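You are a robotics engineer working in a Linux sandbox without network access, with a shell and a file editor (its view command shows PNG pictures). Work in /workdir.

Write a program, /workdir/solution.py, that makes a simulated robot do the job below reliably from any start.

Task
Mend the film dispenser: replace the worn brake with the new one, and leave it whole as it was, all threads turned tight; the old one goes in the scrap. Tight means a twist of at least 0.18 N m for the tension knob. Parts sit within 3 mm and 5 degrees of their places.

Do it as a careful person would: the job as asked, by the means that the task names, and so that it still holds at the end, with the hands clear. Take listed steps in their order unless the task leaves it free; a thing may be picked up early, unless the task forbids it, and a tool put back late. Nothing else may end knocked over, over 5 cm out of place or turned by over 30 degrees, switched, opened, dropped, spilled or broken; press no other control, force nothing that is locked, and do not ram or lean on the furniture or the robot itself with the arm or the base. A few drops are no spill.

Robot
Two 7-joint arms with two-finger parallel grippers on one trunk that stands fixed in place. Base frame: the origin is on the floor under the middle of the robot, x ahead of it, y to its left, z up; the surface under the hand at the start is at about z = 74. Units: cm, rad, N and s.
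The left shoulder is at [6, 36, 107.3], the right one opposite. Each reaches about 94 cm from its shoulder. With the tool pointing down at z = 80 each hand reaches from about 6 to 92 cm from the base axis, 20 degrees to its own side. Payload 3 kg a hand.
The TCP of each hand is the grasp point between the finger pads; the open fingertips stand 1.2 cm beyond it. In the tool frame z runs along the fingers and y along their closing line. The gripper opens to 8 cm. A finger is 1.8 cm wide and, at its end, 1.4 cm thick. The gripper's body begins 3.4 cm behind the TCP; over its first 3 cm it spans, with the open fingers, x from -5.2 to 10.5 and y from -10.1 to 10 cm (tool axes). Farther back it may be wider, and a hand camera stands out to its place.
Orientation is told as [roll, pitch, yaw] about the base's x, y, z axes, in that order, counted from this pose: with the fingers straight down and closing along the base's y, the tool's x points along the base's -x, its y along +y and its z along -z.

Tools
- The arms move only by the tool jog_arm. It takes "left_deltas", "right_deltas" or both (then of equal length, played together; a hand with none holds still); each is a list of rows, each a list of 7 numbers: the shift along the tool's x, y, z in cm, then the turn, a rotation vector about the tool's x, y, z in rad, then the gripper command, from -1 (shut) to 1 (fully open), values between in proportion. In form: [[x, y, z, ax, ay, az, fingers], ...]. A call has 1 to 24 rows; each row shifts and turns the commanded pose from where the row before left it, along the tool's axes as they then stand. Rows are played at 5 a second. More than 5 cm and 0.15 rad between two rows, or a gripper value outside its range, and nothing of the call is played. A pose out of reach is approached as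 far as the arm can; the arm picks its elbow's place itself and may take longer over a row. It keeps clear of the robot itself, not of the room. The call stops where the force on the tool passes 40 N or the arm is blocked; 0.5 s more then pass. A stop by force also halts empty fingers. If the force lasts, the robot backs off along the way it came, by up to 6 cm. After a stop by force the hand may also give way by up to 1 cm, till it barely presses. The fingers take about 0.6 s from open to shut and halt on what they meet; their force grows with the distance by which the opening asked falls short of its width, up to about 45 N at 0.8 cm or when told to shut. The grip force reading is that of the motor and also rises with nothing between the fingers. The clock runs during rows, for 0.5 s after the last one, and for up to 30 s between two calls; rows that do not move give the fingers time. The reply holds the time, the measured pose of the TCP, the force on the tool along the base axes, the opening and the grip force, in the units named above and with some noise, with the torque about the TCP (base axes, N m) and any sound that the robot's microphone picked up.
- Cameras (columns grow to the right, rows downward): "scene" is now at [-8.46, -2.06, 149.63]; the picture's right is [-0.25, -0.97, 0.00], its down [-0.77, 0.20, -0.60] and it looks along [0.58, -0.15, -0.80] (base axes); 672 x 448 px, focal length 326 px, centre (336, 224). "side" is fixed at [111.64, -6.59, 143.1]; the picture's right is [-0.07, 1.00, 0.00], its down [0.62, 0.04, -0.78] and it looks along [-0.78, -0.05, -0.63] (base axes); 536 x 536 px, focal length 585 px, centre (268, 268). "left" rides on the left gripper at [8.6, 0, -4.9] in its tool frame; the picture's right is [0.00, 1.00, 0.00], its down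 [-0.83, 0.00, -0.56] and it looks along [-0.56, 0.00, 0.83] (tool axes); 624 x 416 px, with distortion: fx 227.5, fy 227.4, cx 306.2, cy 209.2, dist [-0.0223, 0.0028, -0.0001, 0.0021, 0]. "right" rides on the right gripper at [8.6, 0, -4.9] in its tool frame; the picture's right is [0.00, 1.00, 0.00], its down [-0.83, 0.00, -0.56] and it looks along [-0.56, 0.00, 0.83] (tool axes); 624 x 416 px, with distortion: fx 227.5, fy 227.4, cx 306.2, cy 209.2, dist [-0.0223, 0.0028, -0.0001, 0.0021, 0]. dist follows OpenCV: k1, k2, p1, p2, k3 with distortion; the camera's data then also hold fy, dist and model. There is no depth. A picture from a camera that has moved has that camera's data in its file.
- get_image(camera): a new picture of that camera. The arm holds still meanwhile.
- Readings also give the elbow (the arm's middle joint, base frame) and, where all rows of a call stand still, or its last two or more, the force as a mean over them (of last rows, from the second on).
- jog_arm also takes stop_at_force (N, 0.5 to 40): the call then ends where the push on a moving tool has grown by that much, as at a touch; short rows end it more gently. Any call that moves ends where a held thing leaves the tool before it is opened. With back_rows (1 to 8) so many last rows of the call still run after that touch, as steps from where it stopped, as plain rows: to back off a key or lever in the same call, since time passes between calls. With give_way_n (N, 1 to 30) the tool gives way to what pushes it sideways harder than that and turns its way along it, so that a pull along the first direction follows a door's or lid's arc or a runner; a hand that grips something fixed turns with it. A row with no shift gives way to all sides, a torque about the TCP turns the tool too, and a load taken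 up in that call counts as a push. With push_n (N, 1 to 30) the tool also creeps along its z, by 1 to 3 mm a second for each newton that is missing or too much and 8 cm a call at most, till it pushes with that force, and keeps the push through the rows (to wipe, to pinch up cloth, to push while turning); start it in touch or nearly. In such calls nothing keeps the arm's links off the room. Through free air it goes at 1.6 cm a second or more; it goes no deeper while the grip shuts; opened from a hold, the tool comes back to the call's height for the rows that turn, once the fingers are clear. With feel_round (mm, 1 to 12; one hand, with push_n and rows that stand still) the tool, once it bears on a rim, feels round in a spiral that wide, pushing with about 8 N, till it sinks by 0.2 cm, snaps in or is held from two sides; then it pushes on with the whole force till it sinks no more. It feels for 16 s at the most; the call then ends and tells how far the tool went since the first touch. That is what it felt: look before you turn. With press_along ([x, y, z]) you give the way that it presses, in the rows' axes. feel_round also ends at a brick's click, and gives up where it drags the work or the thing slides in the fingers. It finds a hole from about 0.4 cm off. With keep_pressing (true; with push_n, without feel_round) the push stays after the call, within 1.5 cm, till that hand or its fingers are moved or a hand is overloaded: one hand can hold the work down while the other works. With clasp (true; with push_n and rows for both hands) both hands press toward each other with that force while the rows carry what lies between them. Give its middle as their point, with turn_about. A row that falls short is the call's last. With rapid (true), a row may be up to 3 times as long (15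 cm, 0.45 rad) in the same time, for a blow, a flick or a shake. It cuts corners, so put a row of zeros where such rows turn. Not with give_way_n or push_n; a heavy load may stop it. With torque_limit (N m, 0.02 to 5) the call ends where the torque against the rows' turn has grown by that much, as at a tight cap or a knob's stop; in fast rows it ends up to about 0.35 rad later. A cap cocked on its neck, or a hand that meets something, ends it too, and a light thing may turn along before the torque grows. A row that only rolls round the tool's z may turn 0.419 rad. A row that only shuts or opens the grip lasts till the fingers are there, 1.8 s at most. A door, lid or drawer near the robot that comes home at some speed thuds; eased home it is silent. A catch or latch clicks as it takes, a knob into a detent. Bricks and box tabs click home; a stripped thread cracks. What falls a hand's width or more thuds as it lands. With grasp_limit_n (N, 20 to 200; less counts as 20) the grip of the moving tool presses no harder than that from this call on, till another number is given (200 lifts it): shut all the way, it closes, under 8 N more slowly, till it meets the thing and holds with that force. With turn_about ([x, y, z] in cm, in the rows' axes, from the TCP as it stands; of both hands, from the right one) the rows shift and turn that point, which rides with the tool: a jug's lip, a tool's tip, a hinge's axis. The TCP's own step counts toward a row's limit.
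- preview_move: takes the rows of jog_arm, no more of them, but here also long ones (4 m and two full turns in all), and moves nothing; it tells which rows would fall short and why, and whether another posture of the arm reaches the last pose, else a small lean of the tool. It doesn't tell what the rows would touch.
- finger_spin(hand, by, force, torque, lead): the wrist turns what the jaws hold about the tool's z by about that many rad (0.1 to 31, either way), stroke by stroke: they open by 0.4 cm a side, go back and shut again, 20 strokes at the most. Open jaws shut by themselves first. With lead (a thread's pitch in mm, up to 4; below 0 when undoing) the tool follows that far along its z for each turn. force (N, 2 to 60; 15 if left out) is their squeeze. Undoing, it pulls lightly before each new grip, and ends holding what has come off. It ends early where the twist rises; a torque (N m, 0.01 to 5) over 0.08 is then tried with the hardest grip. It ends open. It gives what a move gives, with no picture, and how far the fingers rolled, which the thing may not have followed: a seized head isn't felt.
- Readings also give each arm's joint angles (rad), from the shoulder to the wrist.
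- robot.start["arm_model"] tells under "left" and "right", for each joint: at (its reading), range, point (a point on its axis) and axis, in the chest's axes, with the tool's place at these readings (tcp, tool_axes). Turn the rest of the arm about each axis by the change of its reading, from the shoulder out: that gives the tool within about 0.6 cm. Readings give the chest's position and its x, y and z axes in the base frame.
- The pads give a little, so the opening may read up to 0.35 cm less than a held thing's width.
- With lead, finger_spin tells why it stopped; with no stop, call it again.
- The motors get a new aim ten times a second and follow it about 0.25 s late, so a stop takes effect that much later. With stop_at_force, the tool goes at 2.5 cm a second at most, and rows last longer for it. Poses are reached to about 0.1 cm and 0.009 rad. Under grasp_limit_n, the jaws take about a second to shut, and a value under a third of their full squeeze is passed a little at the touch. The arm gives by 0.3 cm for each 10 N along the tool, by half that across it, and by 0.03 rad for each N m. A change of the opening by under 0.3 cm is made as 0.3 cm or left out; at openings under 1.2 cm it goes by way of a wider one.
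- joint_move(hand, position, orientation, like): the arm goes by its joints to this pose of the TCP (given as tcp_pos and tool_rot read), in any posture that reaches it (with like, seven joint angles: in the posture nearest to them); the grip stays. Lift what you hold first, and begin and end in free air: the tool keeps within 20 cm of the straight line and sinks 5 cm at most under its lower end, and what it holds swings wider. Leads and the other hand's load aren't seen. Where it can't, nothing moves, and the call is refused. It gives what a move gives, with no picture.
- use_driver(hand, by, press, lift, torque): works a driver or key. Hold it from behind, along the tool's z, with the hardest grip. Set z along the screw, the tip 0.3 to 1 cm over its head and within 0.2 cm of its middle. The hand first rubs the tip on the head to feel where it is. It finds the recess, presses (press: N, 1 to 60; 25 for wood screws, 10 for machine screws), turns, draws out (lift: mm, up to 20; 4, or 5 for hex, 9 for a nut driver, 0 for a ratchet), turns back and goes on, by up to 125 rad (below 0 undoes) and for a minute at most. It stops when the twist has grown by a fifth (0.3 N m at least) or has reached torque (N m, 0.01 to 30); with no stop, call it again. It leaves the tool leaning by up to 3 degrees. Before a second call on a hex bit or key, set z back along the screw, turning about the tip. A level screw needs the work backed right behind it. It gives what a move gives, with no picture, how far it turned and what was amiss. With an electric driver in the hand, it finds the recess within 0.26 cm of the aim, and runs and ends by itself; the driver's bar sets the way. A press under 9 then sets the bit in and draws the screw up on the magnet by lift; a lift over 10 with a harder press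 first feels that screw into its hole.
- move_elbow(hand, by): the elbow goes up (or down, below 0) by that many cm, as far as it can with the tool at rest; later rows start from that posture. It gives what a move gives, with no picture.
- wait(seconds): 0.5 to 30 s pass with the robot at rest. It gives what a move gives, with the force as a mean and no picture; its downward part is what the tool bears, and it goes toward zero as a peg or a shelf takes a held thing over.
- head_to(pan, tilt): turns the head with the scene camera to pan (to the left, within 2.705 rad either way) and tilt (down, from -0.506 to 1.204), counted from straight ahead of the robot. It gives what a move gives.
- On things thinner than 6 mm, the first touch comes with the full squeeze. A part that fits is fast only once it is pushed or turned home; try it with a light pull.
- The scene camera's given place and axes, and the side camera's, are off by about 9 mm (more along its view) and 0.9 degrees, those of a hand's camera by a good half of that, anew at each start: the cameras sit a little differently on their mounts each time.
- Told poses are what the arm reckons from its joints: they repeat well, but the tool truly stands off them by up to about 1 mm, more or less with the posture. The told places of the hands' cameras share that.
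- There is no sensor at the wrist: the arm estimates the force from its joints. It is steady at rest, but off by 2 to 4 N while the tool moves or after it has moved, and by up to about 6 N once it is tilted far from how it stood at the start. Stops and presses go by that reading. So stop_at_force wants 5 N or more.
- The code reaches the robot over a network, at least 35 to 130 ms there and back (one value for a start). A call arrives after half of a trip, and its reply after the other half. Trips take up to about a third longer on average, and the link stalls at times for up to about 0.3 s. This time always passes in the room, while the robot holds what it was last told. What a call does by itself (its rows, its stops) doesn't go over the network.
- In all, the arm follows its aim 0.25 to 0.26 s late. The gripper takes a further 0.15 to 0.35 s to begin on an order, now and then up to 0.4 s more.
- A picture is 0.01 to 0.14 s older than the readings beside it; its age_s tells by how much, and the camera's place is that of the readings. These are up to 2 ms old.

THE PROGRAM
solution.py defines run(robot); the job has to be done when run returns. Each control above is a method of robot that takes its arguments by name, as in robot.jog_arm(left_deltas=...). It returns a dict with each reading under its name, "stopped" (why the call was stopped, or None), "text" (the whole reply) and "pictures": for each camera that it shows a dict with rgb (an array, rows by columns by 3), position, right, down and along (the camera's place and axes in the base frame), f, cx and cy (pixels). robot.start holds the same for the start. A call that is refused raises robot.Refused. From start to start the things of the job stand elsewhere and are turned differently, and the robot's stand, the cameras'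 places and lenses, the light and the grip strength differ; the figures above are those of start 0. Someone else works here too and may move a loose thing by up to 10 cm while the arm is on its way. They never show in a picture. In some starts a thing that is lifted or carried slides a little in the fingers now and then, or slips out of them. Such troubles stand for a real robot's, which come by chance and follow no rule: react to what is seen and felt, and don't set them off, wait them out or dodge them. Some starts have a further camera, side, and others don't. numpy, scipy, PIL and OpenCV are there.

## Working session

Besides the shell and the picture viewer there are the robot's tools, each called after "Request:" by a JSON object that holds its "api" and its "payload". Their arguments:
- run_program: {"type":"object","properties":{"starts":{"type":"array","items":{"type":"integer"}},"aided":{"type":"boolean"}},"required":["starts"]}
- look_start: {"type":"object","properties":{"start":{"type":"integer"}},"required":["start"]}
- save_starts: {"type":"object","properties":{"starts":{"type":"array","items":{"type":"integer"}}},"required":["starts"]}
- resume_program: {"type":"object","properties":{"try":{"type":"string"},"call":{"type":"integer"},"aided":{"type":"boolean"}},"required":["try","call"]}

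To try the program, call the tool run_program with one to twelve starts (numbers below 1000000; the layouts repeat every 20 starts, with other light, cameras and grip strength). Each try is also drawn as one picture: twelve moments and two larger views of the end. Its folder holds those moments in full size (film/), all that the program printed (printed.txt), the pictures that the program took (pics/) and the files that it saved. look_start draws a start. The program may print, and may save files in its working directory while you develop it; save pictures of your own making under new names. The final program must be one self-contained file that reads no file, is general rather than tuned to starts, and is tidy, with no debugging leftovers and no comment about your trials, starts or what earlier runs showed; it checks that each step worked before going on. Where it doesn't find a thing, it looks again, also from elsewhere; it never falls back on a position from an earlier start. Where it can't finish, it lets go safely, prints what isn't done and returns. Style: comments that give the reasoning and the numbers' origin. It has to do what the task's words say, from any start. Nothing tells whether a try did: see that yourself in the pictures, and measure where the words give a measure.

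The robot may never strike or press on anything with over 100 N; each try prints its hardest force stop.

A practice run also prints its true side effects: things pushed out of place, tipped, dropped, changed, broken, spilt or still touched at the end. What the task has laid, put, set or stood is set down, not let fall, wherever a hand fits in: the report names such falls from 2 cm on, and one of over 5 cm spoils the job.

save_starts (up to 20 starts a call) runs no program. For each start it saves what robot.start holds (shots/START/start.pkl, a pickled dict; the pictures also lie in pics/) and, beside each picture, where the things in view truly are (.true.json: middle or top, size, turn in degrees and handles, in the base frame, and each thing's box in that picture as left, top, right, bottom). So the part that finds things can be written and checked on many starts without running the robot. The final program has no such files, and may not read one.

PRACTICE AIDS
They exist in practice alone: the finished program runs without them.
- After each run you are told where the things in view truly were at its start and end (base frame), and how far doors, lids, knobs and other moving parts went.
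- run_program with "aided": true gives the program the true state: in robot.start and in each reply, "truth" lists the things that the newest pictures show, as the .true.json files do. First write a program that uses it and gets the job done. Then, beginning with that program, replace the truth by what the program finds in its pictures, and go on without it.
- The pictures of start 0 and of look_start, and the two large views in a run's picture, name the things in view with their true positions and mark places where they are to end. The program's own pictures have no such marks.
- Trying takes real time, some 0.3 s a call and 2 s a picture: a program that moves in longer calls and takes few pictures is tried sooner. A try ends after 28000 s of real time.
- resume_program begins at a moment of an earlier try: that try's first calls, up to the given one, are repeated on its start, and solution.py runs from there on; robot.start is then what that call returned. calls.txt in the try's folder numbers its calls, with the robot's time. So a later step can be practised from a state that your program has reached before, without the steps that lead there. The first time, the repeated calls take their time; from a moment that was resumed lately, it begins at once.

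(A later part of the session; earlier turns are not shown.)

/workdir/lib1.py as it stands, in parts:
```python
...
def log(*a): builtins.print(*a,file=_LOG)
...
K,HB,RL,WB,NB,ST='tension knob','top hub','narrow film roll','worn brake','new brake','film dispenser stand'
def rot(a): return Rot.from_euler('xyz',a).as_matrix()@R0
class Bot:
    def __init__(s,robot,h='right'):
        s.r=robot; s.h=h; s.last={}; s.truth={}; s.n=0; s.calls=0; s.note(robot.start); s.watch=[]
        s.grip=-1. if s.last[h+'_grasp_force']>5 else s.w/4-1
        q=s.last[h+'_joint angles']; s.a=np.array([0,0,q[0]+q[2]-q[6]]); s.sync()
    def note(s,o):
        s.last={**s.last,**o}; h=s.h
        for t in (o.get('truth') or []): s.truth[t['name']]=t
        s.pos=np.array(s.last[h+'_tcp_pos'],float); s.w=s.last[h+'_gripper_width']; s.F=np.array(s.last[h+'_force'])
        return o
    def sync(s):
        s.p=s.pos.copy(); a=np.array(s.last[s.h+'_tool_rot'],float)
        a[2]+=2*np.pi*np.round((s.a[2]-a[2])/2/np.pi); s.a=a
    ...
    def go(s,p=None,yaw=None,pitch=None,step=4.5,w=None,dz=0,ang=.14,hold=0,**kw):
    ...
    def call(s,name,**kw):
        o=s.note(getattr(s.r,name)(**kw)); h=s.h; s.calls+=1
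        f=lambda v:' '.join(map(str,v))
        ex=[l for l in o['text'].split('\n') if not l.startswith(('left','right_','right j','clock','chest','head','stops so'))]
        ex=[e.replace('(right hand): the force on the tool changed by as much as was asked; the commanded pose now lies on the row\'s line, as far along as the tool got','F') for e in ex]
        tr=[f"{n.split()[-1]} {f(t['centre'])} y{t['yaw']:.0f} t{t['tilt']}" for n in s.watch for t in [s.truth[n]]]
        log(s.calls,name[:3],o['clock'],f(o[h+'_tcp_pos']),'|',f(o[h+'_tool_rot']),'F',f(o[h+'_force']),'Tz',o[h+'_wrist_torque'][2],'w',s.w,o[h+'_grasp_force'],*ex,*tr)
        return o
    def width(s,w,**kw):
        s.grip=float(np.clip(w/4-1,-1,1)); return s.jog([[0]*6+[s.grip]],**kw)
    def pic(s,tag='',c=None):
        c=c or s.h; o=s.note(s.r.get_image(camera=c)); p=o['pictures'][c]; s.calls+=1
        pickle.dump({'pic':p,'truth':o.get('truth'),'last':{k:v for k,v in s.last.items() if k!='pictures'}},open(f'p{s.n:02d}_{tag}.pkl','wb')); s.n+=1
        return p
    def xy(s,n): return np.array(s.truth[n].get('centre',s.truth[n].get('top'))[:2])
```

```bash
cd /workdir; R=$(ls -d runs/* | tail -1); echo $R; cut -c1-330 $R/log.txt | sed 's/ jog//; s/stand 44.. -11.. 81.7//' | grep -v '^\['| awk '!($0 ~ / w 5\.[6-9]/)'
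```

```text
runs/009_start0
1 223.6 44.1 -11.59 90.53 | 0.002 0.003 0.0 F -3.0 1.2 0.7 Tz -0.01 w 4.38 45.3 knob 44.2 -11.6 90.1 y93 t0  y-88 t0
2 225.8 44.15 -11.5 90.3 | -0.006 0.0 -3.138 F 2.8 3.7 -6.7 Tz 0.09 w 4.36 44.1 knob 44.3 -11.5 90.1 y-114 t0  y63 t0
4 228.4 44.35 -11.64 90.42 | 0.002 0.0 -1.058 F 6.7 0.9 -1.9 Tz 0.19 w 4.36 43.6 knob 44.3 -11.5 90.2 y6 t1  y63 t0
8 234.3 44.18 -11.53 90.34 | 0.002 0.0 -3.14 F 1.0 4.5 0.8 Tz -0.03 w 4.36 44.4 knob 44.3 -11.5 90.1 y6 t0  y63 t0
9 236.9 44.43 -11.85 90.31 | 0.001 -0.002 -1.047 F 7.3 -4.4 2.9 Tz 0.02 w 4.36 44.9 knob 44.4 -11.7 90.0 y126 t0  y60 t0
13 243.2 44.22 -11.7 90.22 | 0.003 0.001 3.142 F 3.2 -2.7 0.7 Tz 0.12 w 4.36 44.3 knob 44.4 -11.7 90.0 y127 t0  y60 t0
14 245.7 44.34 -11.86 90.12 | 0.002 0.002 -1.052 F 3.3 -7.1 1.5 Tz -0.04 w 4.36 45.1 knob 44.3 -11.7 89.9 y-113 t0  y59 t0
18 251.8 44.25 -11.72 90.16 | 0.0 0.005 3.14 F 4.3 -3.4 1.9 Tz -0.03 w 4.36 45.0 knob 44.3 -11.7 89.9 y-113 t0  y59 t0
19 254.4 44.26 -11.76 90.04 | 0.0 0.003 -1.047 F 3.0 -3.6 0.6 Tz 0.13 w 4.36 45.1 knob 44.3 -11.7 89.8 y7 t0  y59 t0
23 259.6 44.2 -11.72 89.99 | -0.003 0.0 -3.14 F 2.0 -1.2 1.1 Tz 0.17 w 4.36 44.9 knob 44.3 -11.7 89.8 y7 t0  y59 t0
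24 262.3 44.3 -11.7 89.9 | -0.004 0.0 -1.054 F 2.5 -1.9 2.0 Tz 0.09 w 4.36 45.4 knob 44.3 -11.6 89.7 y127 t0  y60 t0
28 268.2 44.22 -11.65 89.96 | -0.002 0.002 -3.14 F 2.6 0.6 0.8 Tz 0.05 w 4.36 45.2 knob 44.3 -11.6 89.7 y127 t0  y60 t0
29 270.7 44.27 -11.65 89.85 | 0.0 0.002 -1.054 F 5.7 -0.1 1.8 Tz -0.09 w 4.36 44.9 knob 44.3 -11.6 89.6 y-113 t0  y60 t0
33 276.2 44.18 -11.65 89.85 | -0.002 0.001 3.142 F 2.3 0.8 1.2 Tz 0.14 w 4.36 45.5 knob 44.2 -11.6 89.6 y-113 t0  y60 t0
34 278.7 44.26 -11.72 89.74 | -0.002 0.002 -1.054 F 3.8 -4.2 2.8 Tz 0.05 w 4.36 44.7 knob 44.2 -11.6 89.5 y7 t0  y60 t0
38 284.6 44.2 -11.64 89.8 | -0.004 0.004 3.142 F 2.6 0.7 0.3 Tz 0.23 w 4.36 44.8 knob 44.2 -11.6 89.5 y7 t0  y59 t0
39 287.3 44.24 -11.67 89.68 | -0.004 0.002 -1.051 F 5.1 -2.0 1.0 Tz 0.12 w 4.36 45.3 knob 44.2 -11.6 89.4 y126 t0  y59 t0
43 293.2 44.17 -11.66 89.64 | -0.002 0.002 -3.138 F 2.0 0.2 0.2 Tz 0.16 w 4.36 44.7 knob 44.2 -11.6 89.4 y126 t0  y59 t0
44 fin 334.2 44.04 -11.72 89.34 | 0.0 -0.002 1.536 F 2.6 1.1 1.9 Tz 0.22 w 6.64 0.1 fingers rolled: 8.203 strokes: 5 stopped: the twist at the wrist rose to the torque asked for knob 44.1 -11.7 89.2 y-18 t0  y55 t0
46 fin 348.6 44.06 -11.65 89.35 | 0.0 0.0 1.421 F 2.4 0.8 0.0 Tz 0.02 w 6.46 0.1 fingers rolled: 0.017 strokes: 2 stopped: the twist at the wrist rose to the torque asked for knob 44.0 -11.8 89.2 y-23 t0  y54 t0
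48 350.3 44.06 -11.65 89.35 | 0.0 0.0 1.422 F 3.4 0.7 0.1 Tz -0.13 w 4.26 45.1 knob 44.0 -11.8 89.2 y-23 t0  y54 t0
49 351.1 44.07 -11.64 89.35 | -0.002 0.0 1.384 F 6.4 1.0 -3.1 Tz -0.01 w 4.26 45.0 knob 44.0 -11.8 89.2 y-25 t0  y53 t0
50 wai 352.1 44.07 -11.64 89.35 | -0.002 0.0 1.383 F 2.4 0.6 0.5 Tz 0.29 w 4.24 45.1 knob 44.0 -11.8 89.2 y-25 t0  y53 t0
51 352.9 44.07 -11.66 89.35 | -0.003 0.002 1.339 F 1.3 -0.1 1.3 Tz 0.47 w 4.26 45.0 knob 44.0 -11.8 89.2 y-28 t0  y51 t0
52 wai 353.9 44.07 -11.66 89.35 | -0.003 0.002 1.337 F 2.2 -0.5 0.9 Tz 0.2 w 4.26 45.3 knob 44.0 -11.8 89.2 y-28 t0  y51 t0
53 354.7 44.06 -11.67 89.34 | -0.005 0.002 1.274 F 5.5 1.8 0.4 Tz -0.08 w 4.26 44.9 knob 44.0 -11.8 89.2 y-31 t0  y48 t0
54 wai 355.8 44.06 -11.67 89.34 | -0.005 0.002 1.276 F 0.7 1.2 0.9 Tz 0.12 w 4.26 45.2 knob 44.0 -11.8 89.2 y-31 t0  y48 t0
55 356.5 44.07 -11.66 89.34 | -0.005 0.002 1.236 F 3.3 0.2 0.8 Tz 0.13 w 4.26 45.0 knob 44.0 -11.8 89.2 y-34 t0  y46 t0
56 wai 357.6 44.08 -11.66 89.34 | -0.005 0.002 1.232 F 4.4 0.7 0.7 Tz 0.15 w 4.26 45.5 knob 44.0 -11.8 89.2 y-34 t0  y46 t0
57 358.3 44.11 -11.65 89.32 | -0.005 0.003 1.189 F 2.0 3.8 1.1 Tz 0.23 w 4.26 45.3 knob 44.1 -11.8 89.2 y-36 t0  y44 t0
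58 wai 359.4 44.11 -11.64 89.32 | -0.003 0.003 1.185 F 4.6 2.1 0.9 Tz 0.14 w 4.26 44.7 knob 44.1 -11.8 89.2 y-37 t0  y44 t0
59 360.1 44.08 -11.7 89.31 | -0.005 0.003 1.134 F 2.8 -0.7 3.2 Tz 0.34 w 4.26 45.0 knob 44.0 -11.8 89.2 y-40 t0  y41 t0
60 wai 361.2 44.08 -11.7 89.31 | -0.005 0.002 1.134 F 4.9 0.8 1.3 Tz 0.2 w 4.24 45.1 knob 44.0 -11.8 89.2 y-40 t0  y41 t0
61 362.0 44.13 -11.71 89.31 | -0.005 0.002 1.084 F 6.6 0.1 0.3 Tz 0.34 w 4.24 45.2 knob 44.0 -11.8 89.2 y-43 t0  y38 t0
62 wai 363.0 44.14 -11.71 89.31 | -0.005 0.0 1.082 F 4.3 1.0 0.5 Tz 0.35 w 4.24 44.7 knob 44.1 -11.8 89.2 y-43 t0  y38 t0
63 363.8 44.01 -11.72 89.31 | -0.005 0.002 1.045 F 1.1 -1.8 2.5 Tz 0.57 w 4.24 45.0 knob 43.9 -11.9 89.2 y-45 t0 stand 43.9 -11.9 81.7 y37 t0
64 wai 364.8 44.01 -11.72 89.31 | -0.005 0.002 1.044 F 1.6 -1.4 1.7 Tz 0.47 w 4.24 44.6 knob 43.9 -11.9 89.2 y-45 t0 stand 43.9 -11.9 81.7 y37 t0
65 365.6 43.99 -11.67 89.3 | -0.005 0.004 0.988 F 2.0 -1.5 1.6 Tz 0.52 w 4.26 45.0 knob 43.9 -11.8 89.2 y-48 t0 stand 43.9 -11.8 81.7 y34 t0
66 wai 366.6 43.99 -11.67 89.3 | -0.005 0.003 0.986 F 2.4 -1.8 0.6 Tz 0.37 w 4.26 44.6 knob 43.9 -11.8 89.2 y-48 t0 stand 43.9 -11.8 81.7 y34 t0
67 367.5 44.03 -11.67 89.3 | -0.007 -0.002 0.927 F -1.3 -0.4 0.9 Tz 0.31 w 4.26 45.1 knob 43.9 -11.8 89.2 y-51 t0 stand 43.9 -11.8 81.7 y30 t0
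68 wai 368.6 44.03 -11.67 89.3 | -0.007 0.0 0.927 F 2.2 0.8 0.3 Tz 0.09 w 4.26 45.4 knob 43.9 -11.8 89.2 y-51 t0 stand 43.9 -11.8 81.7 y30 t0
69 369.3 44.11 -11.65 89.31 | -0.006 0.003 0.883 F 7.6 1.5 -0.7 Tz 0.25 w 4.26 45.3 knob 44.0 -11.8 89.2 y-54 t0  y28 t0
70 wai 370.4 44.11 -11.65 89.31 | -0.005 0.003 0.881 F 4.1 2.3 0.9 Tz 0.45 w 4.26 45.2 knob 44.0 -11.8 89.2 y-54 t0  y28 t0
71 371.1 44.12 -11.71 89.3 | -0.005 -0.002 0.838 F 4.2 0.8 1.7 Tz 0.55 w 4.26 45.3 knob 44.0 -11.8 89.2 y-56 t0  y26 t0
72 wai 372.2 44.12 -11.71 89.3 | -0.005 -0.002 0.838 F 3.9 -0.4 1.4 Tz 0.45 w 4.26 45.4 knob 44.0 -11.8 89.2 y-57 t0  y26 t0
73 372.9 43.99 -11.68 89.29 | -0.005 -0.002 0.785 F 2.3 -2.9 1.6 Tz 0.36 w 4.26 45.4 knob 43.9 -11.8 89.2 y-59 t0 stand 43.9 -11.8 81.7 y23 t0
74 wai 374.0 43.99 -11.68 89.29 | -0.005 -0.002 0.785 F 2.4 -3.1 1.6 Tz 0.45 w 4.26 44.8 knob 43.9 -11.8 89.2 y-59 t0 stand 43.9 -11.8 81.7 y23 t0
75 374.7 44.02 -11.72 89.29 | -0.007 -0.002 0.731 F 5.9 -1.1 -0.5 Tz 0.33 w 4.26 45.5 knob 43.9 -11.8 89.2 y-63 t0 stand 43.9 -11.8 81.7 y20 t0
76 wai 375.8 44.03 -11.72 89.29 | -0.005 -0.003 0.728 F 4.6 0.1 -0.5 Tz 0.25 w 4.26 45.9 knob 43.9 -11.8 89.2 y-63 t0 stand 43.9 -11.8 81.7 y20 t0
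```

```bash
cd /workdir; cat > body.py <<'EOF'
def run(robot):
    b=Bot(robot); D=np.array([44.1,-11.58]); b.watch=[K,ST]
    y0=-np.pi/3; Z=b.pos[2]; S=4*np.pi/3
    b.go([*D,Z-.05],y0,ang=.3)
    def back(y): b.width(5.8); b.go(yaw=y,ang=.419); b.width(0)
    back(y0+S); b.go(yaw=y0,dz=-.1,ang=.419); log('undo')
    for i in range(2):
        b.go(dz=.1); b.go(yaw=y0+S,dz=.1,ang=.419); b.pic()
        if i==0: b.go(dz=-.1); back(y0)
    b.go(dz=.5,step=.2,stop_at_force=6); log('redo')
    b.go(dz=-1.5,step=.2,stop_at_force=6); b.p[:2]=D
    for i in range(11):
        o=b.go(yaw=y0,dz=-.1,ang=.419,torque_limit=.25); b.pic()
        if o['stopped'] and i>7: break
        if o['stopped']: b.a[2]=y0+S; b.sync()
        back(y0+S)
    b.sync(); back(y0+S); log('slow')
    for i in range(6): b.go(yaw=b.a[2]-.1,ang=.05)
    log('push'); b.go(dz=-.6,step=.2)
    for i in range(8): b.go(yaw=b.a[2]-.1,ang=.05)
    log('undo'); b.go(dz=.6,step=.2)
    for i in range(8): b.go(yaw=b.a[2]+.1,ang=.05)
EOF
cat lib1.py body.py > solution.py; python3 -m py_compile solution.py
```

```text
(no output)
```

Request:
{"api": "resume_program", "payload": {"try": "008_start0", "call": 171, "aided": true}}

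```text
start 0: the program ran to its end; ended at 362 s after 91 calls; force stops 0; side effects: wrapper knob is still touched; picture: runs/010_start0/film.png
truly, at the start (base frame, cm): film dispenser stand middle [44.2, -11.5, 81.7], turned -90.0 degrees; new brake middle [33.1, -25.8, 75.6], turned -121.0 degrees; narrow film roll middle [44.2, -11.5, 81.8], turned -90.0 degrees; top hub middle [44.2, -11.5, 86.4], turned -90.0 degrees; tension knob middle [44.2, -11.5, 89.2], turned -90.0 degrees; worn brake middle [44.2, -11.5, 77.2], turned -90.0 degrees; scrap top [48.0, 2.8, 74.4], turned 90.0 degrees; hook pack middle [54.5, -41.5, 75.0], turned -92.0 degrees; caster wheel middle [53.4, 17.5, 81.7], turned to 0.0 degrees (shut 0.0, open 360.0); screw tin middle [44.5, -41.5, 75.0], turned -100.0 degrees; caster wheel middle [45.4, 17.5, 81.7], turned to -0.0 degrees (shut 0.0, open 360.0); pin pack middle [51.5, -49.2, 75.0], turned -84.0 degrees; caster wheel middle [53.4, 24.5, 81.7], turned to 0.0 degrees (shut 0.0, open 360.0); caster wheel middle [45.4, 24.5, 81.7], turned to -0.0 degrees (shut 0.0, open 360.0); brake caster middle [53.2, 17.5, 78.4], turned 0.0 degrees; plain caster middle [44.2, 17.5, 78.4], turned 0.0 degrees
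truly, at the end (base frame, cm): film dispenser stand middle [44.2, -11.6, 81.7], turned -88.0 degrees; new brake middle [44.2, -11.6, 77.2], turned -161.0 degrees; narrow film roll middle [44.2, -11.7, 81.8], turned -88.0 degrees; top hub middle [44.2, -11.6, 86.4], turned -88.0 degrees; tension knob middle [44.2, -11.6, 89.3], turned -19.0 degrees; worn brake middle [45.4, 2.8, 76.0], turned -14.0 degrees; scrap top [47.9, 1.4, 74.4], turned 94.0 degrees; scrap tray middle [47.9, 1.4, 75.4], turned -86.0 degrees; caster wheel middle [45.4, 17.5, 81.7], turned to -0.0 degrees (shut 0.0, open 360.0); caster wheel middle [45.4, 24.5, 81.7], turned to -0.0 degrees (shut 0.0, open 360.0); plain caster middle [44.2, 17.5, 78.4], turned 0.0 degrees; caster wheel middle [53.4, 17.5, 81.7], turned to 0.0 degrees (shut 0.0, open 360.0); caster wheel middle [53.4, 24.5, 81.7], turned to 0.0 degrees (shut 0.0, open 360.0); brake caster middle [53.2, 17.5, 78.4], turned 0.0 degrees; screw tin middle [44.5, -41.5, 75.0], turned -100.0 degrees; plain caster middle [44.2, 24.5, 78.4], turned 0.0 degrees
truly, parts that move: caster wheel turns from 0 (shut) to 360 (open) degrees: 0 at the start, 0 to 0 on the way, 0 at the end; caster wheel turns from 0 (shut) to 360 (open) degrees: -0 at the start, -0 to -0 on the way, -0 at the end; caster wheel turns from 0 (shut) to 360 (open) degrees: 0 at the start, 0 to 0 on the way, 0 at the end; caster wheel turns from 0 (shut) to 360 (open) degrees: -0 at the start, -0 to -0 on the way, -0 at the end
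```

```bash
cd /workdir; R=$(ls -d runs/* | tail -1); echo $R; cut -c1-330 $R/log.txt | sed 's/ jog//; s/stand 4[34].. -11.. 81.7//; s/ t0//g; s/| [^ ]* [^ ]* /|/' | awk '!($0 ~ / w 5\.[6-9]/)'
```

```text
runs/010_start0
1 224.2 44.11 -11.54 90.48 |-1.044 F -0.4 4.1 0.3 Tz -0.03 w 4.38 45.1 knob 44.2 -11.6 90.1 y33  y-88
4 229.6 44.16 -11.59 90.51 |-3.14 F 2.6 0.9 -0.4 Tz 0.0 w 4.38 45.3 knob 44.2 -11.6 90.1 y33  y-88
5 232.2 44.15 -11.57 90.42 |-1.051 F 1.7 0.6 -0.4 Tz 0.14 w 4.38 45.2 knob 44.2 -11.6 90.0 y153  y-88
undo
6 233.7 44.15 -11.57 90.42 |-1.049 F -0.5 1.6 -0.5 Tz 0.1 w 4.38 45.2 knob 44.2 -11.6 90.0 y153  y-88
7 236.2 44.17 -11.58 90.51 |3.14 F 2.7 1.4 0.4 Tz 0.06 w 4.38 45.1 knob 44.2 -11.6 90.1 y33  y-88
9 237.0 44.17 -11.58 90.51 |3.14 F 2.2 0.6 1.8 Tz 0.02 w 4.38 44.8 knob 44.2 -11.6 90.1 y33  y-88
12 243.2 44.17 -11.6 90.49 |-1.049 F 1.3 0.4 0.7 Tz -0.07 w 4.38 45.3 knob 44.2 -11.6 90.1 y33  y-88
13 244.7 44.17 -11.6 90.49 |-1.049 F 2.1 1.0 -2.3 Tz -0.09 w 4.38 44.7 knob 44.2 -11.6 90.1 y33  y-88
14 248.0 44.14 -11.63 90.72 |3.141 F 1.5 0.4 0.6 Tz -0.04 w 4.38 45.3 knob 44.2 -11.6 90.3 y-87  y-88
16 249.2 44.18 -11.65 91.24 |3.141 F 1.4 0.4 -0.9 Tz -0.06 w 4.38 45.2 knob 44.2 -11.6 90.8 y-87  y-88
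redo
17 250.6 44.16 -11.63 90.5 |3.141 F 3.7 1.9 -4.5 Tz 0.05 w 4.38 45.4 stopped in row 4 F knob 44.2 -11.6 90.1 y-87  y-88
18 254.0 44.18 -11.59 90.61 |-1.052 F 2.5 0.8 1.1 Tz 0.02 w 4.38 44.5 knob 44.2 -11.6 90.2 y33  y-88
22 259.2 44.2 -11.61 90.58 |3.142 F 0.2 2.4 1.8 Tz -0.03 w 4.38 45.1 knob 44.2 -11.6 90.1 y33  y-88
23 261.1 44.18 -11.66 90.57 |1.873 F 2.8 1.1 0.4 Tz -0.01 w 4.38 44.6 stopped in row 4 (right hand): the torque grew by the amount asked; the commanded pose is now the measured one knob 44.2 -11.6 90.1 y-39  y-88
27 265.4 44.18 -11.62 90.55 |-3.138 F 1.9 0.9 0.2 Tz 0.29 w 4.32 44.7 knob 44.2 -11.6 90.1 y-40  y-88
28 267.9 44.15 -11.6 90.47 |-1.047 F 2.5 1.3 0.8 Tz 0.18 w 4.32 45.5 knob 44.2 -11.6 90.0 y80  y-88
32 273.4 44.2 -11.62 90.45 |-3.14 F 2.8 -0.5 1.3 Tz 0.11 w 4.32 45.2 knob 44.2 -11.6 90.0 y80  y-88
33 275.9 44.16 -11.6 90.33 |-1.051 F 3.2 1.6 1.0 Tz 0.02 w 4.32 44.6 knob 44.2 -11.6 89.9 y-160  y-88
37 281.8 44.17 -11.63 90.34 |-3.14 F 2.7 1.1 1.5 Tz 0.16 w 4.32 44.7 knob 44.2 -11.6 89.9 y-161  y-88
38 284.4 44.18 -11.62 90.22 |-1.05 F 1.0 0.9 0.2 Tz 0.11 w 4.32 45.3 knob 44.2 -11.6 89.8 y-41  y-88
42 289.7 44.21 -11.61 90.27 |-3.14 F 2.5 0.9 -0.2 Tz 0.03 w 4.32 44.6 knob 44.2 -11.6 89.8 y-42  y-88
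43 293.8 44.15 -11.58 90.17 |-1.051 F -1.3 5.9 2.2 Tz 0.08 w 4.3 45.1 knob 44.2 -11.6 89.7 y78  y-88
47 299.7 44.21 -11.6 90.15 |-3.14 F 2.6 0.8 -1.5 Tz 0.14 w 4.28 45.5 knob 44.2 -11.6 89.7 y77  y-88
48 302.3 44.16 -11.58 90.05 |-1.049 F -1.4 3.4 -0.4 Tz 0.14 w 4.28 45.2 knob 44.2 -11.6 89.6 y-163  y-88
52 308.2 44.22 -11.61 90.06 |-3.138 F 2.0 3.4 -0.2 Tz 0.18 w 4.24 44.6 knob 44.2 -11.6 89.6 y-165  y-88
53 310.7 44.15 -11.58 89.95 |-1.051 F 0.6 3.4 0.6 Tz 0.2 w 4.24 44.5 knob 44.2 -11.6 89.5 y-45  y-88
57 316.7 44.15 -11.62 89.92 |-3.14 F 2.2 1.4 1.3 Tz 0.05 w 4.24 45.6 knob 44.2 -11.6 89.5 y-45  y-88
58 320.4 44.21 -11.61 89.83 |-1.047 F 2.0 -0.4 0.2 Tz 0.02 w 4.24 45.4 knob 44.2 -11.6 89.4 y75  y-88
62 326.6 44.23 -11.59 89.83 |3.142 F 2.4 1.3 0.9 Tz 0.02 w 4.24 44.7 knob 44.2 -11.6 89.4 y75  y-88
63 328.2 44.21 -11.62 89.81 |2.068 F 1.9 -0.1 -1.1 Tz 0.15 w 4.24 44.9 stopped in row 4 (right hand): the torque grew by the amount asked; the commanded pose is now the measured one knob 44.2 -11.6 89.3 y13  y-88
67 333.0 44.18 -11.61 89.67 |-3.14 F 1.4 0.8 -2.0 Tz -0.05 w 4.28 44.8 knob 44.2 -11.6 89.3 y14  y-88
slow
68 334.1 44.18 -11.61 89.66 |3.04 F 1.4 0.6 -0.4 Tz 0.08 w 4.28 44.7 knob 44.2 -11.6 89.3 y8  y-88
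69 335.3 44.18 -11.62 89.66 |2.943 F 0.9 -0.2 -0.8 Tz 0.18 w 4.28 44.7 knob 44.2 -11.6 89.3 y2  y-88
70 336.4 44.18 -11.62 89.66 |2.843 F 1.0 0.0 -0.2 Tz 0.08 w 4.26 44.6 knob 44.2 -11.6 89.3 y-3  y-88
71 337.6 44.18 -11.62 89.66 |2.739 F 0.7 0.1 0.6 Tz -0.12 w 4.26 44.8 knob 44.2 -11.6 89.3 y-9  y-88
72 338.8 44.18 -11.62 89.65 |2.64 F 2.1 0.6 0.0 Tz 0.1 w 4.26 45.0 knob 44.2 -11.6 89.3 y-15  y-88
73 339.9 44.17 -11.62 89.65 |2.54 F 1.7 0.4 -0.1 Tz 0.14 w 4.26 44.5 knob 44.2 -11.6 89.3 y-21  y-88
push
74 341.1 44.18 -11.62 89.65 |2.54 F -3.0 -2.8 14.6 Tz 0.1 w 4.26 44.2 knob 44.2 -11.6 89.3 y-21  y-88
75 342.2 44.18 -11.62 89.65 |2.445 F -2.3 -2.5 15.9 Tz 0.15 w 4.26 44.6 knob 44.2 -11.6 89.3 y-26  y-88
76 343.4 44.18 -11.63 89.64 |2.342 F -1.4 -3.7 16.8 Tz 0.14 w 4.26 45.3 knob 44.2 -11.6 89.3 y-32  y-88
77 344.5 44.18 -11.63 89.64 |2.243 F -1.4 -2.9 16.2 Tz 0.04 w 4.26 44.8 knob 44.2 -11.6 89.3 y-37  y-88
78 345.7 44.18 -11.63 89.64 |2.141 F -1.3 -3.9 15.8 Tz 0.21 w 4.26 44.2 knob 44.2 -11.6 89.3 y-43  y-88
79 346.9 44.18 -11.63 89.63 |2.044 F -0.8 -3.7 15.3 Tz 0.12 w 4.26 44.5 knob 44.2 -11.6 89.3 y-49  y-88
80 348.0 44.18 -11.63 89.63 |1.944 F -1.4 -4.2 14.8 Tz 0.06 w 4.26 44.3 knob 44.2 -11.6 89.3 y-54  y-88
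81 349.2 44.17 -11.63 89.62 |1.839 F -0.5 -3.3 15.7 Tz 0.11 w 4.26 43.7 knob 44.2 -11.6 89.3 y-60  y-88
82 350.3 44.17 -11.63 89.62 |1.744 F -0.6 -3.6 13.5 Tz 0.05 w 4.26 44.8 knob 44.2 -11.6 89.3 y-66  y-88
undo
83 351.5 44.17 -11.63 89.62 |1.744 F 3.1 -0.9 1.3 Tz 0.01 w 4.26 44.1 knob 44.2 -11.6 89.3 y-66  y-88
84 353.4 44.17 -11.63 89.62 |1.841 F 2.1 -0.4 0.8 Tz 0.06 w 4.24 44.5 knob 44.2 -11.6 89.3 y-60  y-88
85 354.5 44.18 -11.62 89.63 |1.943 F 2.9 0.8 -2.9 Tz 0.1 w 4.24 44.9 knob 44.2 -11.6 89.3 y-54  y-88
86 355.7 44.18 -11.62 89.63 |2.038 F 3.3 -0.3 -0.3 Tz 0.07 w 4.24 43.9 knob 44.2 -11.6 89.3 y-49  y-88
87 356.9 44.18 -11.62 89.63 |2.14 F 3.1 0.0 0.7 Tz 0.15 w 4.24 44.4 knob 44.2 -11.6 89.3 y-43  y-88
88 358.0 44.18 -11.62 89.64 |2.241 F 2.7 0.1 0.7 Tz 0.28 w 4.24 44.0 knob 44.2 -11.6 89.3 y-37  y-88
89 359.2 44.18 -11.62 89.64 |2.339 F 2.4 0.9 1.3 Tz 0.11 w 4.24 44.4 knob 44.2 -11.6 89.3 y-31  y-88
90 360.3 44.18 -11.62 89.64 |2.442 F 3.1 1.8 0.4 Tz 0.06 w 4.24 43.8 knob 44.2 -11.6 89.3 y-25  y-88
91 361.5 44.18 -11.62 89.64 |2.545 F 3.2 1.9 -0.3 Tz 0.26 w 4.24 43.8 knob 44.2 -11.6 89.3 y-19  y-88
```

```bash
cd /workdir; cat > body.py <<'EOF'
def run(robot):
    b=Bot(robot); D=b.xy(ST)-[.05,0]
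    robot.jog_arm(left_deltas=[[0,4,0,0,0,0,1]]*4)
    b.go([*D,105]); b.go([*D,94]); b.pic(); b.go([*D,89.8],step=1.5); b.width(0); b.watch=[K,ST]
    def T(tag):
        w=b.watch; b.watch=[]
        t=[b.call('wait',seconds=1.5)['right_wrist_torque'][2] for _ in range(2)]; b.watch=w
        log('##',tag,t,'Fz',b.F[2],'hand',round(np.degrees(b.last['right_tool_rot'][2])),'knob',b.truth[K]['yaw'],'stand',b.truth[ST]['yaw'])
    T('base')
    for i in range(3): b.go(yaw=b.a[2]-.08,ang=.04); T('free')
    b.go(dz=-.9,step=.3); T('pressed')
    for i in range(7): b.go(yaw=b.a[2]-.12,ang=.04); T('pressed')
    for i in range(5): b.go(yaw=b.a[2]+.15,ang=.05); T('undo')
EOF
cat lib1.py body.py > solution.py; python3 -m py_compile solution.py
```

```text
(no output)
```

Request:
{"api": "run_program", "payload": {"starts": [0,5,8], "aided": true}}

```text
start 0: the program ran to its end; ended at 97 s after 56 calls; force stops 0; side effects: wrapper knob is still touched; picture: runs/011_start0/film.png
truly, at the start (base frame, cm): film dispenser stand middle [44.2, -11.5, 81.7], turned -90.0 degrees; new brake middle [33.1, -25.8, 75.6], turned -121.0 degrees; narrow film roll middle [44.2, -11.5, 81.8], turned -90.0 degrees; top hub middle [44.2, -11.5, 86.4], turned -90.0 degrees; tension knob middle [44.2, -11.5, 89.2], turned -90.0 degrees; worn brake middle [44.2, -11.5, 77.2], turned -90.0 degrees; scrap top [48.0, 2.8, 74.4], turned 90.0 degrees; hook pack middle [54.5, -41.5, 75.0], turned -92.0 degrees; caster wheel middle [53.4, 17.5, 81.7], turned to 0.0 degrees (shut 0.0, open 360.0); screw tin middle [44.5, -41.5, 75.0], turned -100.0 degrees; caster wheel middle [45.4, 17.5, 81.7], turned to -0.0 degrees (shut 0.0, open 360.0); pin pack middle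 [51.5, -49.2, 75.0], turned -84.0 degrees; caster wheel middle [53.4, 24.5, 81.7], turned to 0.0 degrees (shut 0.0, open 360.0); caster wheel middle [45.4, 24.5, 81.7], turned to -0.0 degrees (shut 0.0, open 360.0); brake caster middle [53.2, 17.5, 78.4], turned 0.0 degrees; plain caster middle [44.2, 17.5, 78.4], turned 0.0 degrees
truly, at the end (base frame, cm): film dispenser stand middle [43.7, -10.9, 81.7], turned -112.0 degrees; new brake middle [33.1, -25.8, 75.6], turned -121.0 degrees; narrow film roll middle [43.7, -10.8, 81.8], turned -112.0 degrees; top hub middle [43.7, -10.8, 86.4], turned -112.0 degrees; tension knob middle [43.7, -10.9, 89.2], turned -70.0 degrees; worn brake middle [43.7, -10.8, 77.2], turned -112.0 degrees; scrap top [48.0, 2.8, 74.4], turned 90.0 degrees; scrap tray middle [48.0, 2.8, 75.4], turned -90.0 degrees; caster wheel middle [45.4, 17.5, 81.7], turned to -0.0 degrees (shut 0.0, open 360.0); plain caster middle [44.2, 17.5, 78.4], turned 0.0 degrees; caster wheel middle [53.4, 24.5, 81.7], turned to 0.0 degrees (shut 0.0, open 360.0); caster wheel middle [53.4, 17.5, 81.7], turned to 0.0 degrees (shut 0.0, open 360.0); brake caster middle [53.2, 17.5, 78.4], turned 0.0 degrees; caster wheel middle [45.4, 24.5, 81.7], turned to -0.0 degrees (shut 0.0, open 360.0); screw tin middle [44.5, -41.5, 75.0], turned -100.0 degrees; brake caster middle [53.2, 24.5, 78.4], turned 0.0 degrees
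truly, parts that move: caster wheel turns from 0 (shut) to 360 (open) degrees: 0 at the start, 0 to 0 on the way, 0 at the end; caster wheel turns from 0 (shut) to 360 (open) degrees: -0 at the start, -0 to -0 on the way, -0 at the end; caster wheel turns from 0 (shut) to 360 (open) degrees: 0 at the start, 0 to 0 on the way, 0 at the end; caster wheel turns from 0 (shut) to 360 (open) degrees: -0 at the start, -0 to -0 on the way, -0 at the end

start 5: the program crashed; ended at 1 s after 2 calls; force stops 0; side effects: none; picture: runs/011_start5/film.png
truly, at the start (base frame, cm): film dispenser stand middle [34.9, 0.5, 81.7], turned -90.0 degrees; new brake middle [47.7, -12.7, 75.6], turned -134.0 degrees; narrow film roll middle [34.9, 0.5, 81.8], turned -90.0 degrees; top hub middle [34.9, 0.5, 86.4], turned -90.0 degrees; tension knob middle [34.9, 0.5, 89.2], turned -90.0 degrees; worn brake middle [34.9, 0.5, 77.2], turned -90.0 degrees; scrap top [52.0, 9.3, 74.4], turned -22.0 degrees; caster wheel middle [53.4, 37.5, 81.7], turned to 0.0 degrees (shut 0.0, open 360.0); caster wheel middle [45.4, 37.5, 81.7], turned to -0.0 degrees (shut 0.0, open 360.0); brake caster middle [53.2, 37.5, 78.4], turned 0.0 degrees; caster wheel middle [53.4, 44.5, 81.7], turned to 0.0 degrees (shut 0.0, open 360.0); dispenser leaflet middle [75.4, 6.6, 87.3], turned -78.0 degrees; plain caster middle [44.2, 37.5, 78.4], turned 0.0 degrees; scrap tray middle [52.0, 9.3, 75.4], turned 158.0 degrees; caster wheel middle [45.4, 44.5, 81.7], turned to -0.0 degrees (shut 0.0, open 360.0); hook pack middle [54.5, -21.5, 75.0], turned -92.0 degrees
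truly, at the end (base frame, cm): film dispenser stand middle [34.9, 0.5, 81.7], turned -90.0 degrees; new brake middle [47.7, -12.7, 75.6], turned -134.0 degrees; narrow film roll middle [34.9, 0.5, 81.8], turned -90.0 degrees; top hub middle [34.9, 0.5, 86.4], turned -90.0 degrees; tension knob middle [34.9, 0.5, 89.2], turned -90.0 degrees; worn brake middle [34.9, 0.5, 77.2], turned -90.0 degrees; scrap top [52.0, 9.3, 74.4], turned -22.0 degrees; caster wheel middle [53.4, 37.5, 81.7], turned to 0.0 degrees (shut 0.0, open 360.0); caster wheel middle [53.4, 44.5, 81.7], turned to 0.0 degrees (shut 0.0, open 360.0); caster wheel middle [45.4, 37.5, 81.7], turned to -0.0 degrees (shut 0.0, open 360.0); caster wheel middle [45.4, 44.5, 81.7], turned to -0.0 degrees (shut 0.0, open 360.0); brake caster middle [53.2, 37.5, 78.4], turned 0.0 degrees; brake caster middle [53.2, 44.5, 78.4], turned 0.0 degrees; plain caster middle [44.2, 37.5, 78.4], turned 0.0 degrees; plain caster middle [44.2, 44.5, 78.4], turned 0.0 degrees; caster block middle [48.0, 41.0, 75.7], turned -90.0 degrees
truly, parts that move: caster wheel turns from 0 (shut) to 360 (open) degrees: 0 at the start, 0 to 0 on the way, 0 at the end; caster wheel turns from 0 (shut) to 360 (open) degrees: -0 at the start, -0 to -0 on the way, -0 at the end; caster wheel turns from 0 (shut) to 360 (open) degrees: 0 at the start, 0 to 0 on the way, 0 at the end; caster wheel turns from 0 (shut) to 360 (open) degrees: -0 at the start, -0 to -0 on the way, -0 at the end
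Traceback (most recent call last):
  File "solution.py", line 61, in run
    b.go([*D,105]); b.go([*D,94]); b.pic(); b.go([*D,89.8],step=1.5); b.width(0); b.watch=[K,ST]
    ~~~~^^^^^^^^^^
  File "solution.py", line 37, in go
    o=s.jog(rows[i:i+24],**kw)
  File "solution.py", line 42, in jog
    def jog(s,rows,**kw): return s.call('jog_arm',**{s.h+'_deltas':rows},**kw)
                                 ~~~~~~^^^^^^^^^^^^^^^^^^^^^^^^^^^^^^^^^^^^^^^
  File "solution.py", line 44, in call
    o=s.note(getattr(s.r,name)(**kw)); h=s.h; s.calls+=1
             ~~~~~~~~~~~~~~~~~^^^^^^
Refused: 1.005 is not a number from -1 to 1

start 8: the program ran to its end; ended at 97 s after 56 calls; force stops 0; side effects: wrapper knob is still touched; picture: runs/011_start8/film.png
truly, at the start (base frame, cm): film dispenser stand middle [70.5, -1.5, 81.7], turned -91.0 degrees; new brake middle [76.3, -14.2, 75.6], turned 179.0 degrees; narrow film roll middle [70.5, -1.5, 81.8], turned -91.0 degrees; top hub middle [70.5, -1.5, 86.4], turned -91.0 degrees; tension knob middle [70.5, -1.5, 89.2], turned -91.0 degrees; worn brake middle [70.5, -1.5, 77.2], turned -91.0 degrees; scrap top [73.0, 17.8, 74.4], turned 90.0 degrees; caster wheel middle [70.4, 32.5, 81.7], turned to -0.0 degrees (shut 0.0, open 360.0); caster wheel middle [78.4, 32.5, 81.7], turned to 0.0 degrees (shut 0.0, open 360.0); caster wheel middle [70.4, 39.5, 81.7], turned to -0.0 degrees (shut 0.0, open 360.0); plain caster middle [69.3, 32.5, 78.4], turned 0.0 degrees; caster wheel middle [78.4, 39.5, 81.7], turned to 0.0 degrees (shut 0.0, open 360.0); brake caster middle [78.2, 32.5, 78.4], turned 0.0 degrees; plain caster middle [69.3, 39.5, 78.4], turned 0.0 degrees; scrap tray middle [73.0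, 17.8, 75.4], turned -90.0 degrees; caster block middle [73.0, 36.0, 75.7], turned -90.0 degrees
truly, at the end (base frame, cm): film dispenser stand middle [70.7, -1.5, 81.7], turned -114.0 degrees; new brake middle [76.3, -14.2, 75.6], turned 179.0 degrees; narrow film roll middle [70.7, -1.5, 81.8], turned -114.0 degrees; top hub middle [70.7, -1.5, 86.4], turned -114.0 degrees; tension knob middle [70.7, -1.5, 89.2], turned -73.0 degrees; worn brake middle [70.7, -1.5, 77.2], turned -114.0 degrees; scrap top [73.0, 17.8, 74.4], turned 90.0 degrees; scrap tray middle [73.0, 17.8, 75.4], turned -90.0 degrees; screw tin middle [69.5, -26.5, 75.0], turned -100.0 degrees; caster wheel middle [70.4, 39.5, 81.7], turned to -0.0 degrees (shut 0.0, open 360.0); hook pack middle [79.5, -26.5, 75.0], turned -92.0 degrees; caster wheel middle [70.4, 32.5, 81.7], turned to -0.0 degrees (shut 0.0, open 360.0); doorstop middle [59.0, -26.5, 75.1], turned 175.0 degrees; dispenser leaflet middle [98.7, 14.3, 87.3], turned -73.0 degrees; caster wheel middle [78.4, 39.5, 81.7], turned to 0.0 degrees (shut 0.0, open 360.0); plain caster middle [69.3, 39.5, 78.4], turned 0.0 degrees
truly, parts that move: caster wheel turns from 0 (shut) to 360 (open) degrees: -0 at the start, -0 to -0 on the way, -0 at the end; caster wheel turns from 0 (shut) to 360 (open) degrees: 0 at the start, 0 to 0 on the way, 0 at the end; caster wheel turns from 0 (shut) to 360 (open) degrees: -0 at the start, -0 to -0 on the way, -0 at the end; caster wheel turns from 0 (shut) to 360 (open) degrees: 0 at the start, 0 to 0 on the way, 0 at the end
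```

```bash
cd /workdir; for R in $(ls -d runs/* | tail -3); do echo $R; stat -c %y $R/log.txt; grep '##\|heard\|stopped' $R/log.txt | cut -c1-200; done
```

```text
runs/011_start0
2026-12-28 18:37:30.541071290 +0000
## base [0.04, 0.02] Fz 0.3 hand 0 knob -90.0 stand -90.0
## free [0.51, 0.43] Fz 1.2 hand -4 knob -94.0 stand -94.0
## free [0.63, 0.55] Fz 1.4 hand -8 knob -98.0 stand -98.0
## free [0.77, 0.71] Fz 1.0 hand -13 knob -102.0 stand -102.0
## pressed [0.74, 0.7] Fz 23.2 hand -13 knob -102.0 stand -102.0
## pressed [0.52, 0.45] Fz 21.1 hand -20 knob -102.0 stand -102.0
## pressed [0.67, 0.62] Fz 19.5 hand -27 knob -102.0 stand -102.0
## pressed [1.4, 1.29] Fz 18.5 hand -32 knob -105.0 stand -105.0
## pressed [1.0, 0.91] Fz 15.6 hand -40 knob -105.0 stand -105.0
## pressed [0.75, 0.63] Fz 16.0 hand -47 knob -109.0 stand -109.0
## pressed [0.36, 0.31] Fz 18.2 hand -55 knob -110.0 stand -110.0
## pressed [0.26, 0.21] Fz 20.0 hand -62 knob -113.0 stand -112.0
## undo [-0.14, -0.08] Fz 18.3 hand -54 knob -105.0 stand -112.0
## undo [0.0, 0.03] Fz 16.2 hand -45 knob -96.0 stand -112.0
## undo [0.05, 0.04] Fz 15.2 hand -36 knob -88.0 stand -112.0
## undo [-0.03, -0.04] Fz 13.5 hand -28 knob -79.0 stand -112.0
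## undo [-0.09, -0.08] Fz 14.8 hand -19 knob -70.0 stand -112.0
runs/011_start5
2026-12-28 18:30:00.175443139 +0000
runs/011_start8
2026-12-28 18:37:29.096526277 +0000
## base [0.07, 0.09] Fz 0.0 hand 0 knob -91.0 stand -91.0
## free [0.61, 0.53] Fz -0.1 hand -4 knob -95.0 stand -95.0
## free [0.62, 0.58] Fz -0.8 hand -8 knob -99.0 stand -99.0
## free [0.71, 0.64] Fz 0.2 hand -12 knob -103.0 stand -103.0
## pressed [0.56, 0.56] Fz 13.6 hand -13 knob -103.0 stand -103.0
## pressed [1.01, 0.94] Fz 11.6 hand -19 knob -104.0 stand -104.0
## pressed [0.29, 0.24] Fz 10.8 hand -27 knob -104.0 stand -104.0
## pressed [0.95, 0.85] Fz 12.5 hand -33 knob -106.0 stand -106.0
## pressed [1.11, 1.06] Fz 10.7 hand -39 knob -109.0 stand -109.0
## pressed [0.94, 0.83] Fz 8.9 hand -46 knob -110.0 stand -110.0
## pressed [1.06, 0.97] Fz 7.9 hand -53 knob -113.0 stand -113.0
## pressed [0.77, 0.67] Fz 9.9 hand -61 knob -114.0 stand -114.0
## undo [-0.16, -0.12] Fz 9.8 hand -53 knob -107.0 stand -114.0
## undo [-0.06, -0.04] Fz 9.6 hand -45 knob -99.0 stand -114.0
## undo [-0.02, -0.02] Fz 10.2 hand -36 knob -90.0 stand -114.0
## undo [0.0, 0.0] Fz 11.3 hand -27 knob -81.0 stand -114.0
## undo [-0.1, -0.08] Fz 10.2 hand -19 knob -73.0 stand -114.0
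```

```bash
cd /workdir; sed -i "s/else s.w\/4-1$/else min(1,s.w\/4-1)/" lib1.py; cat > body.py <<'EOF'
def run(robot):
    b=Bot(robot); D=b.xy(ST)+np.random.default_rng(int(b.pos[0]*100)).normal(0,.7,2)
    lp=np.array(b.last['left_tcp_pos']); d=np.array([40,48,112])-lp
    b.note(robot.jog_arm(left_deltas=[[-d[0]/10,d[1]/10,-d[2]/10,0,0,0,1]]*10))
    b.pic('scene','scene')
    az=np.arctan2(D[1]+36,D[0]-6)
    def at(r,t,z): return [*(D+r*np.array([np.cos(az),np.sin(az)])+t*np.array([-np.sin(az),np.cos(az)])),z]
    for (r,t,z),yaw,pitch in(((-8,-6,108),0,0),((0,0,96),1.4,0),((-8,0,106),2.8,0),((-1,0,96),2.8,0),((-4,5,106),-1.4,0),((0,0,99),-1.6,.9)):
        b.go(at(r,t,z),az+yaw,pitch,ang=.35,hold=2); b.pic('cal')
    b.watch=[NB]
    b.go([*b.xy(NB),97],az,0,ang=.35,hold=1); b.pic('find')
    N=b.xy(NB); dd=D-N; yaw=np.arctan2(dd[1],dd[0])
    if abs(yaw-az-.7)>2.4: yaw+=2*np.pi*np.sign(az+.7-yaw)
    b.go([*N,97],yaw,ang=.35)
    for z in(86,82): b.go([*b.xy(NB),z],hold=1); b.pic('find')
    b.go([*b.xy(NB),76.5],step=1.5); b.width(0); b.pic('held')
    def rel(tag):
        t=b.truth[NB]; log('##',tag,b.last['clock'],np.round(rot(b.last['right_tool_rot']).T@(np.array(t['centre'])-b.pos),1),t['tilt'],b.w,b.last['right_grasp_force'],b.last['stopped'])
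    rel('held'); N=b.p[:2].copy()
    for p in ([*N,82],[*N,95],[*(N+[0,-8]),95],[*N,95],[*N,85],[*N,95]):
        b.go(p); rel('carry')
    b.pic('carried'); rel('end'); b.pic('scene','scene')
EOF
cat lib1.py body.py > solution.py; python3 -m py_compile solution.py
```

```text
(no output)
```

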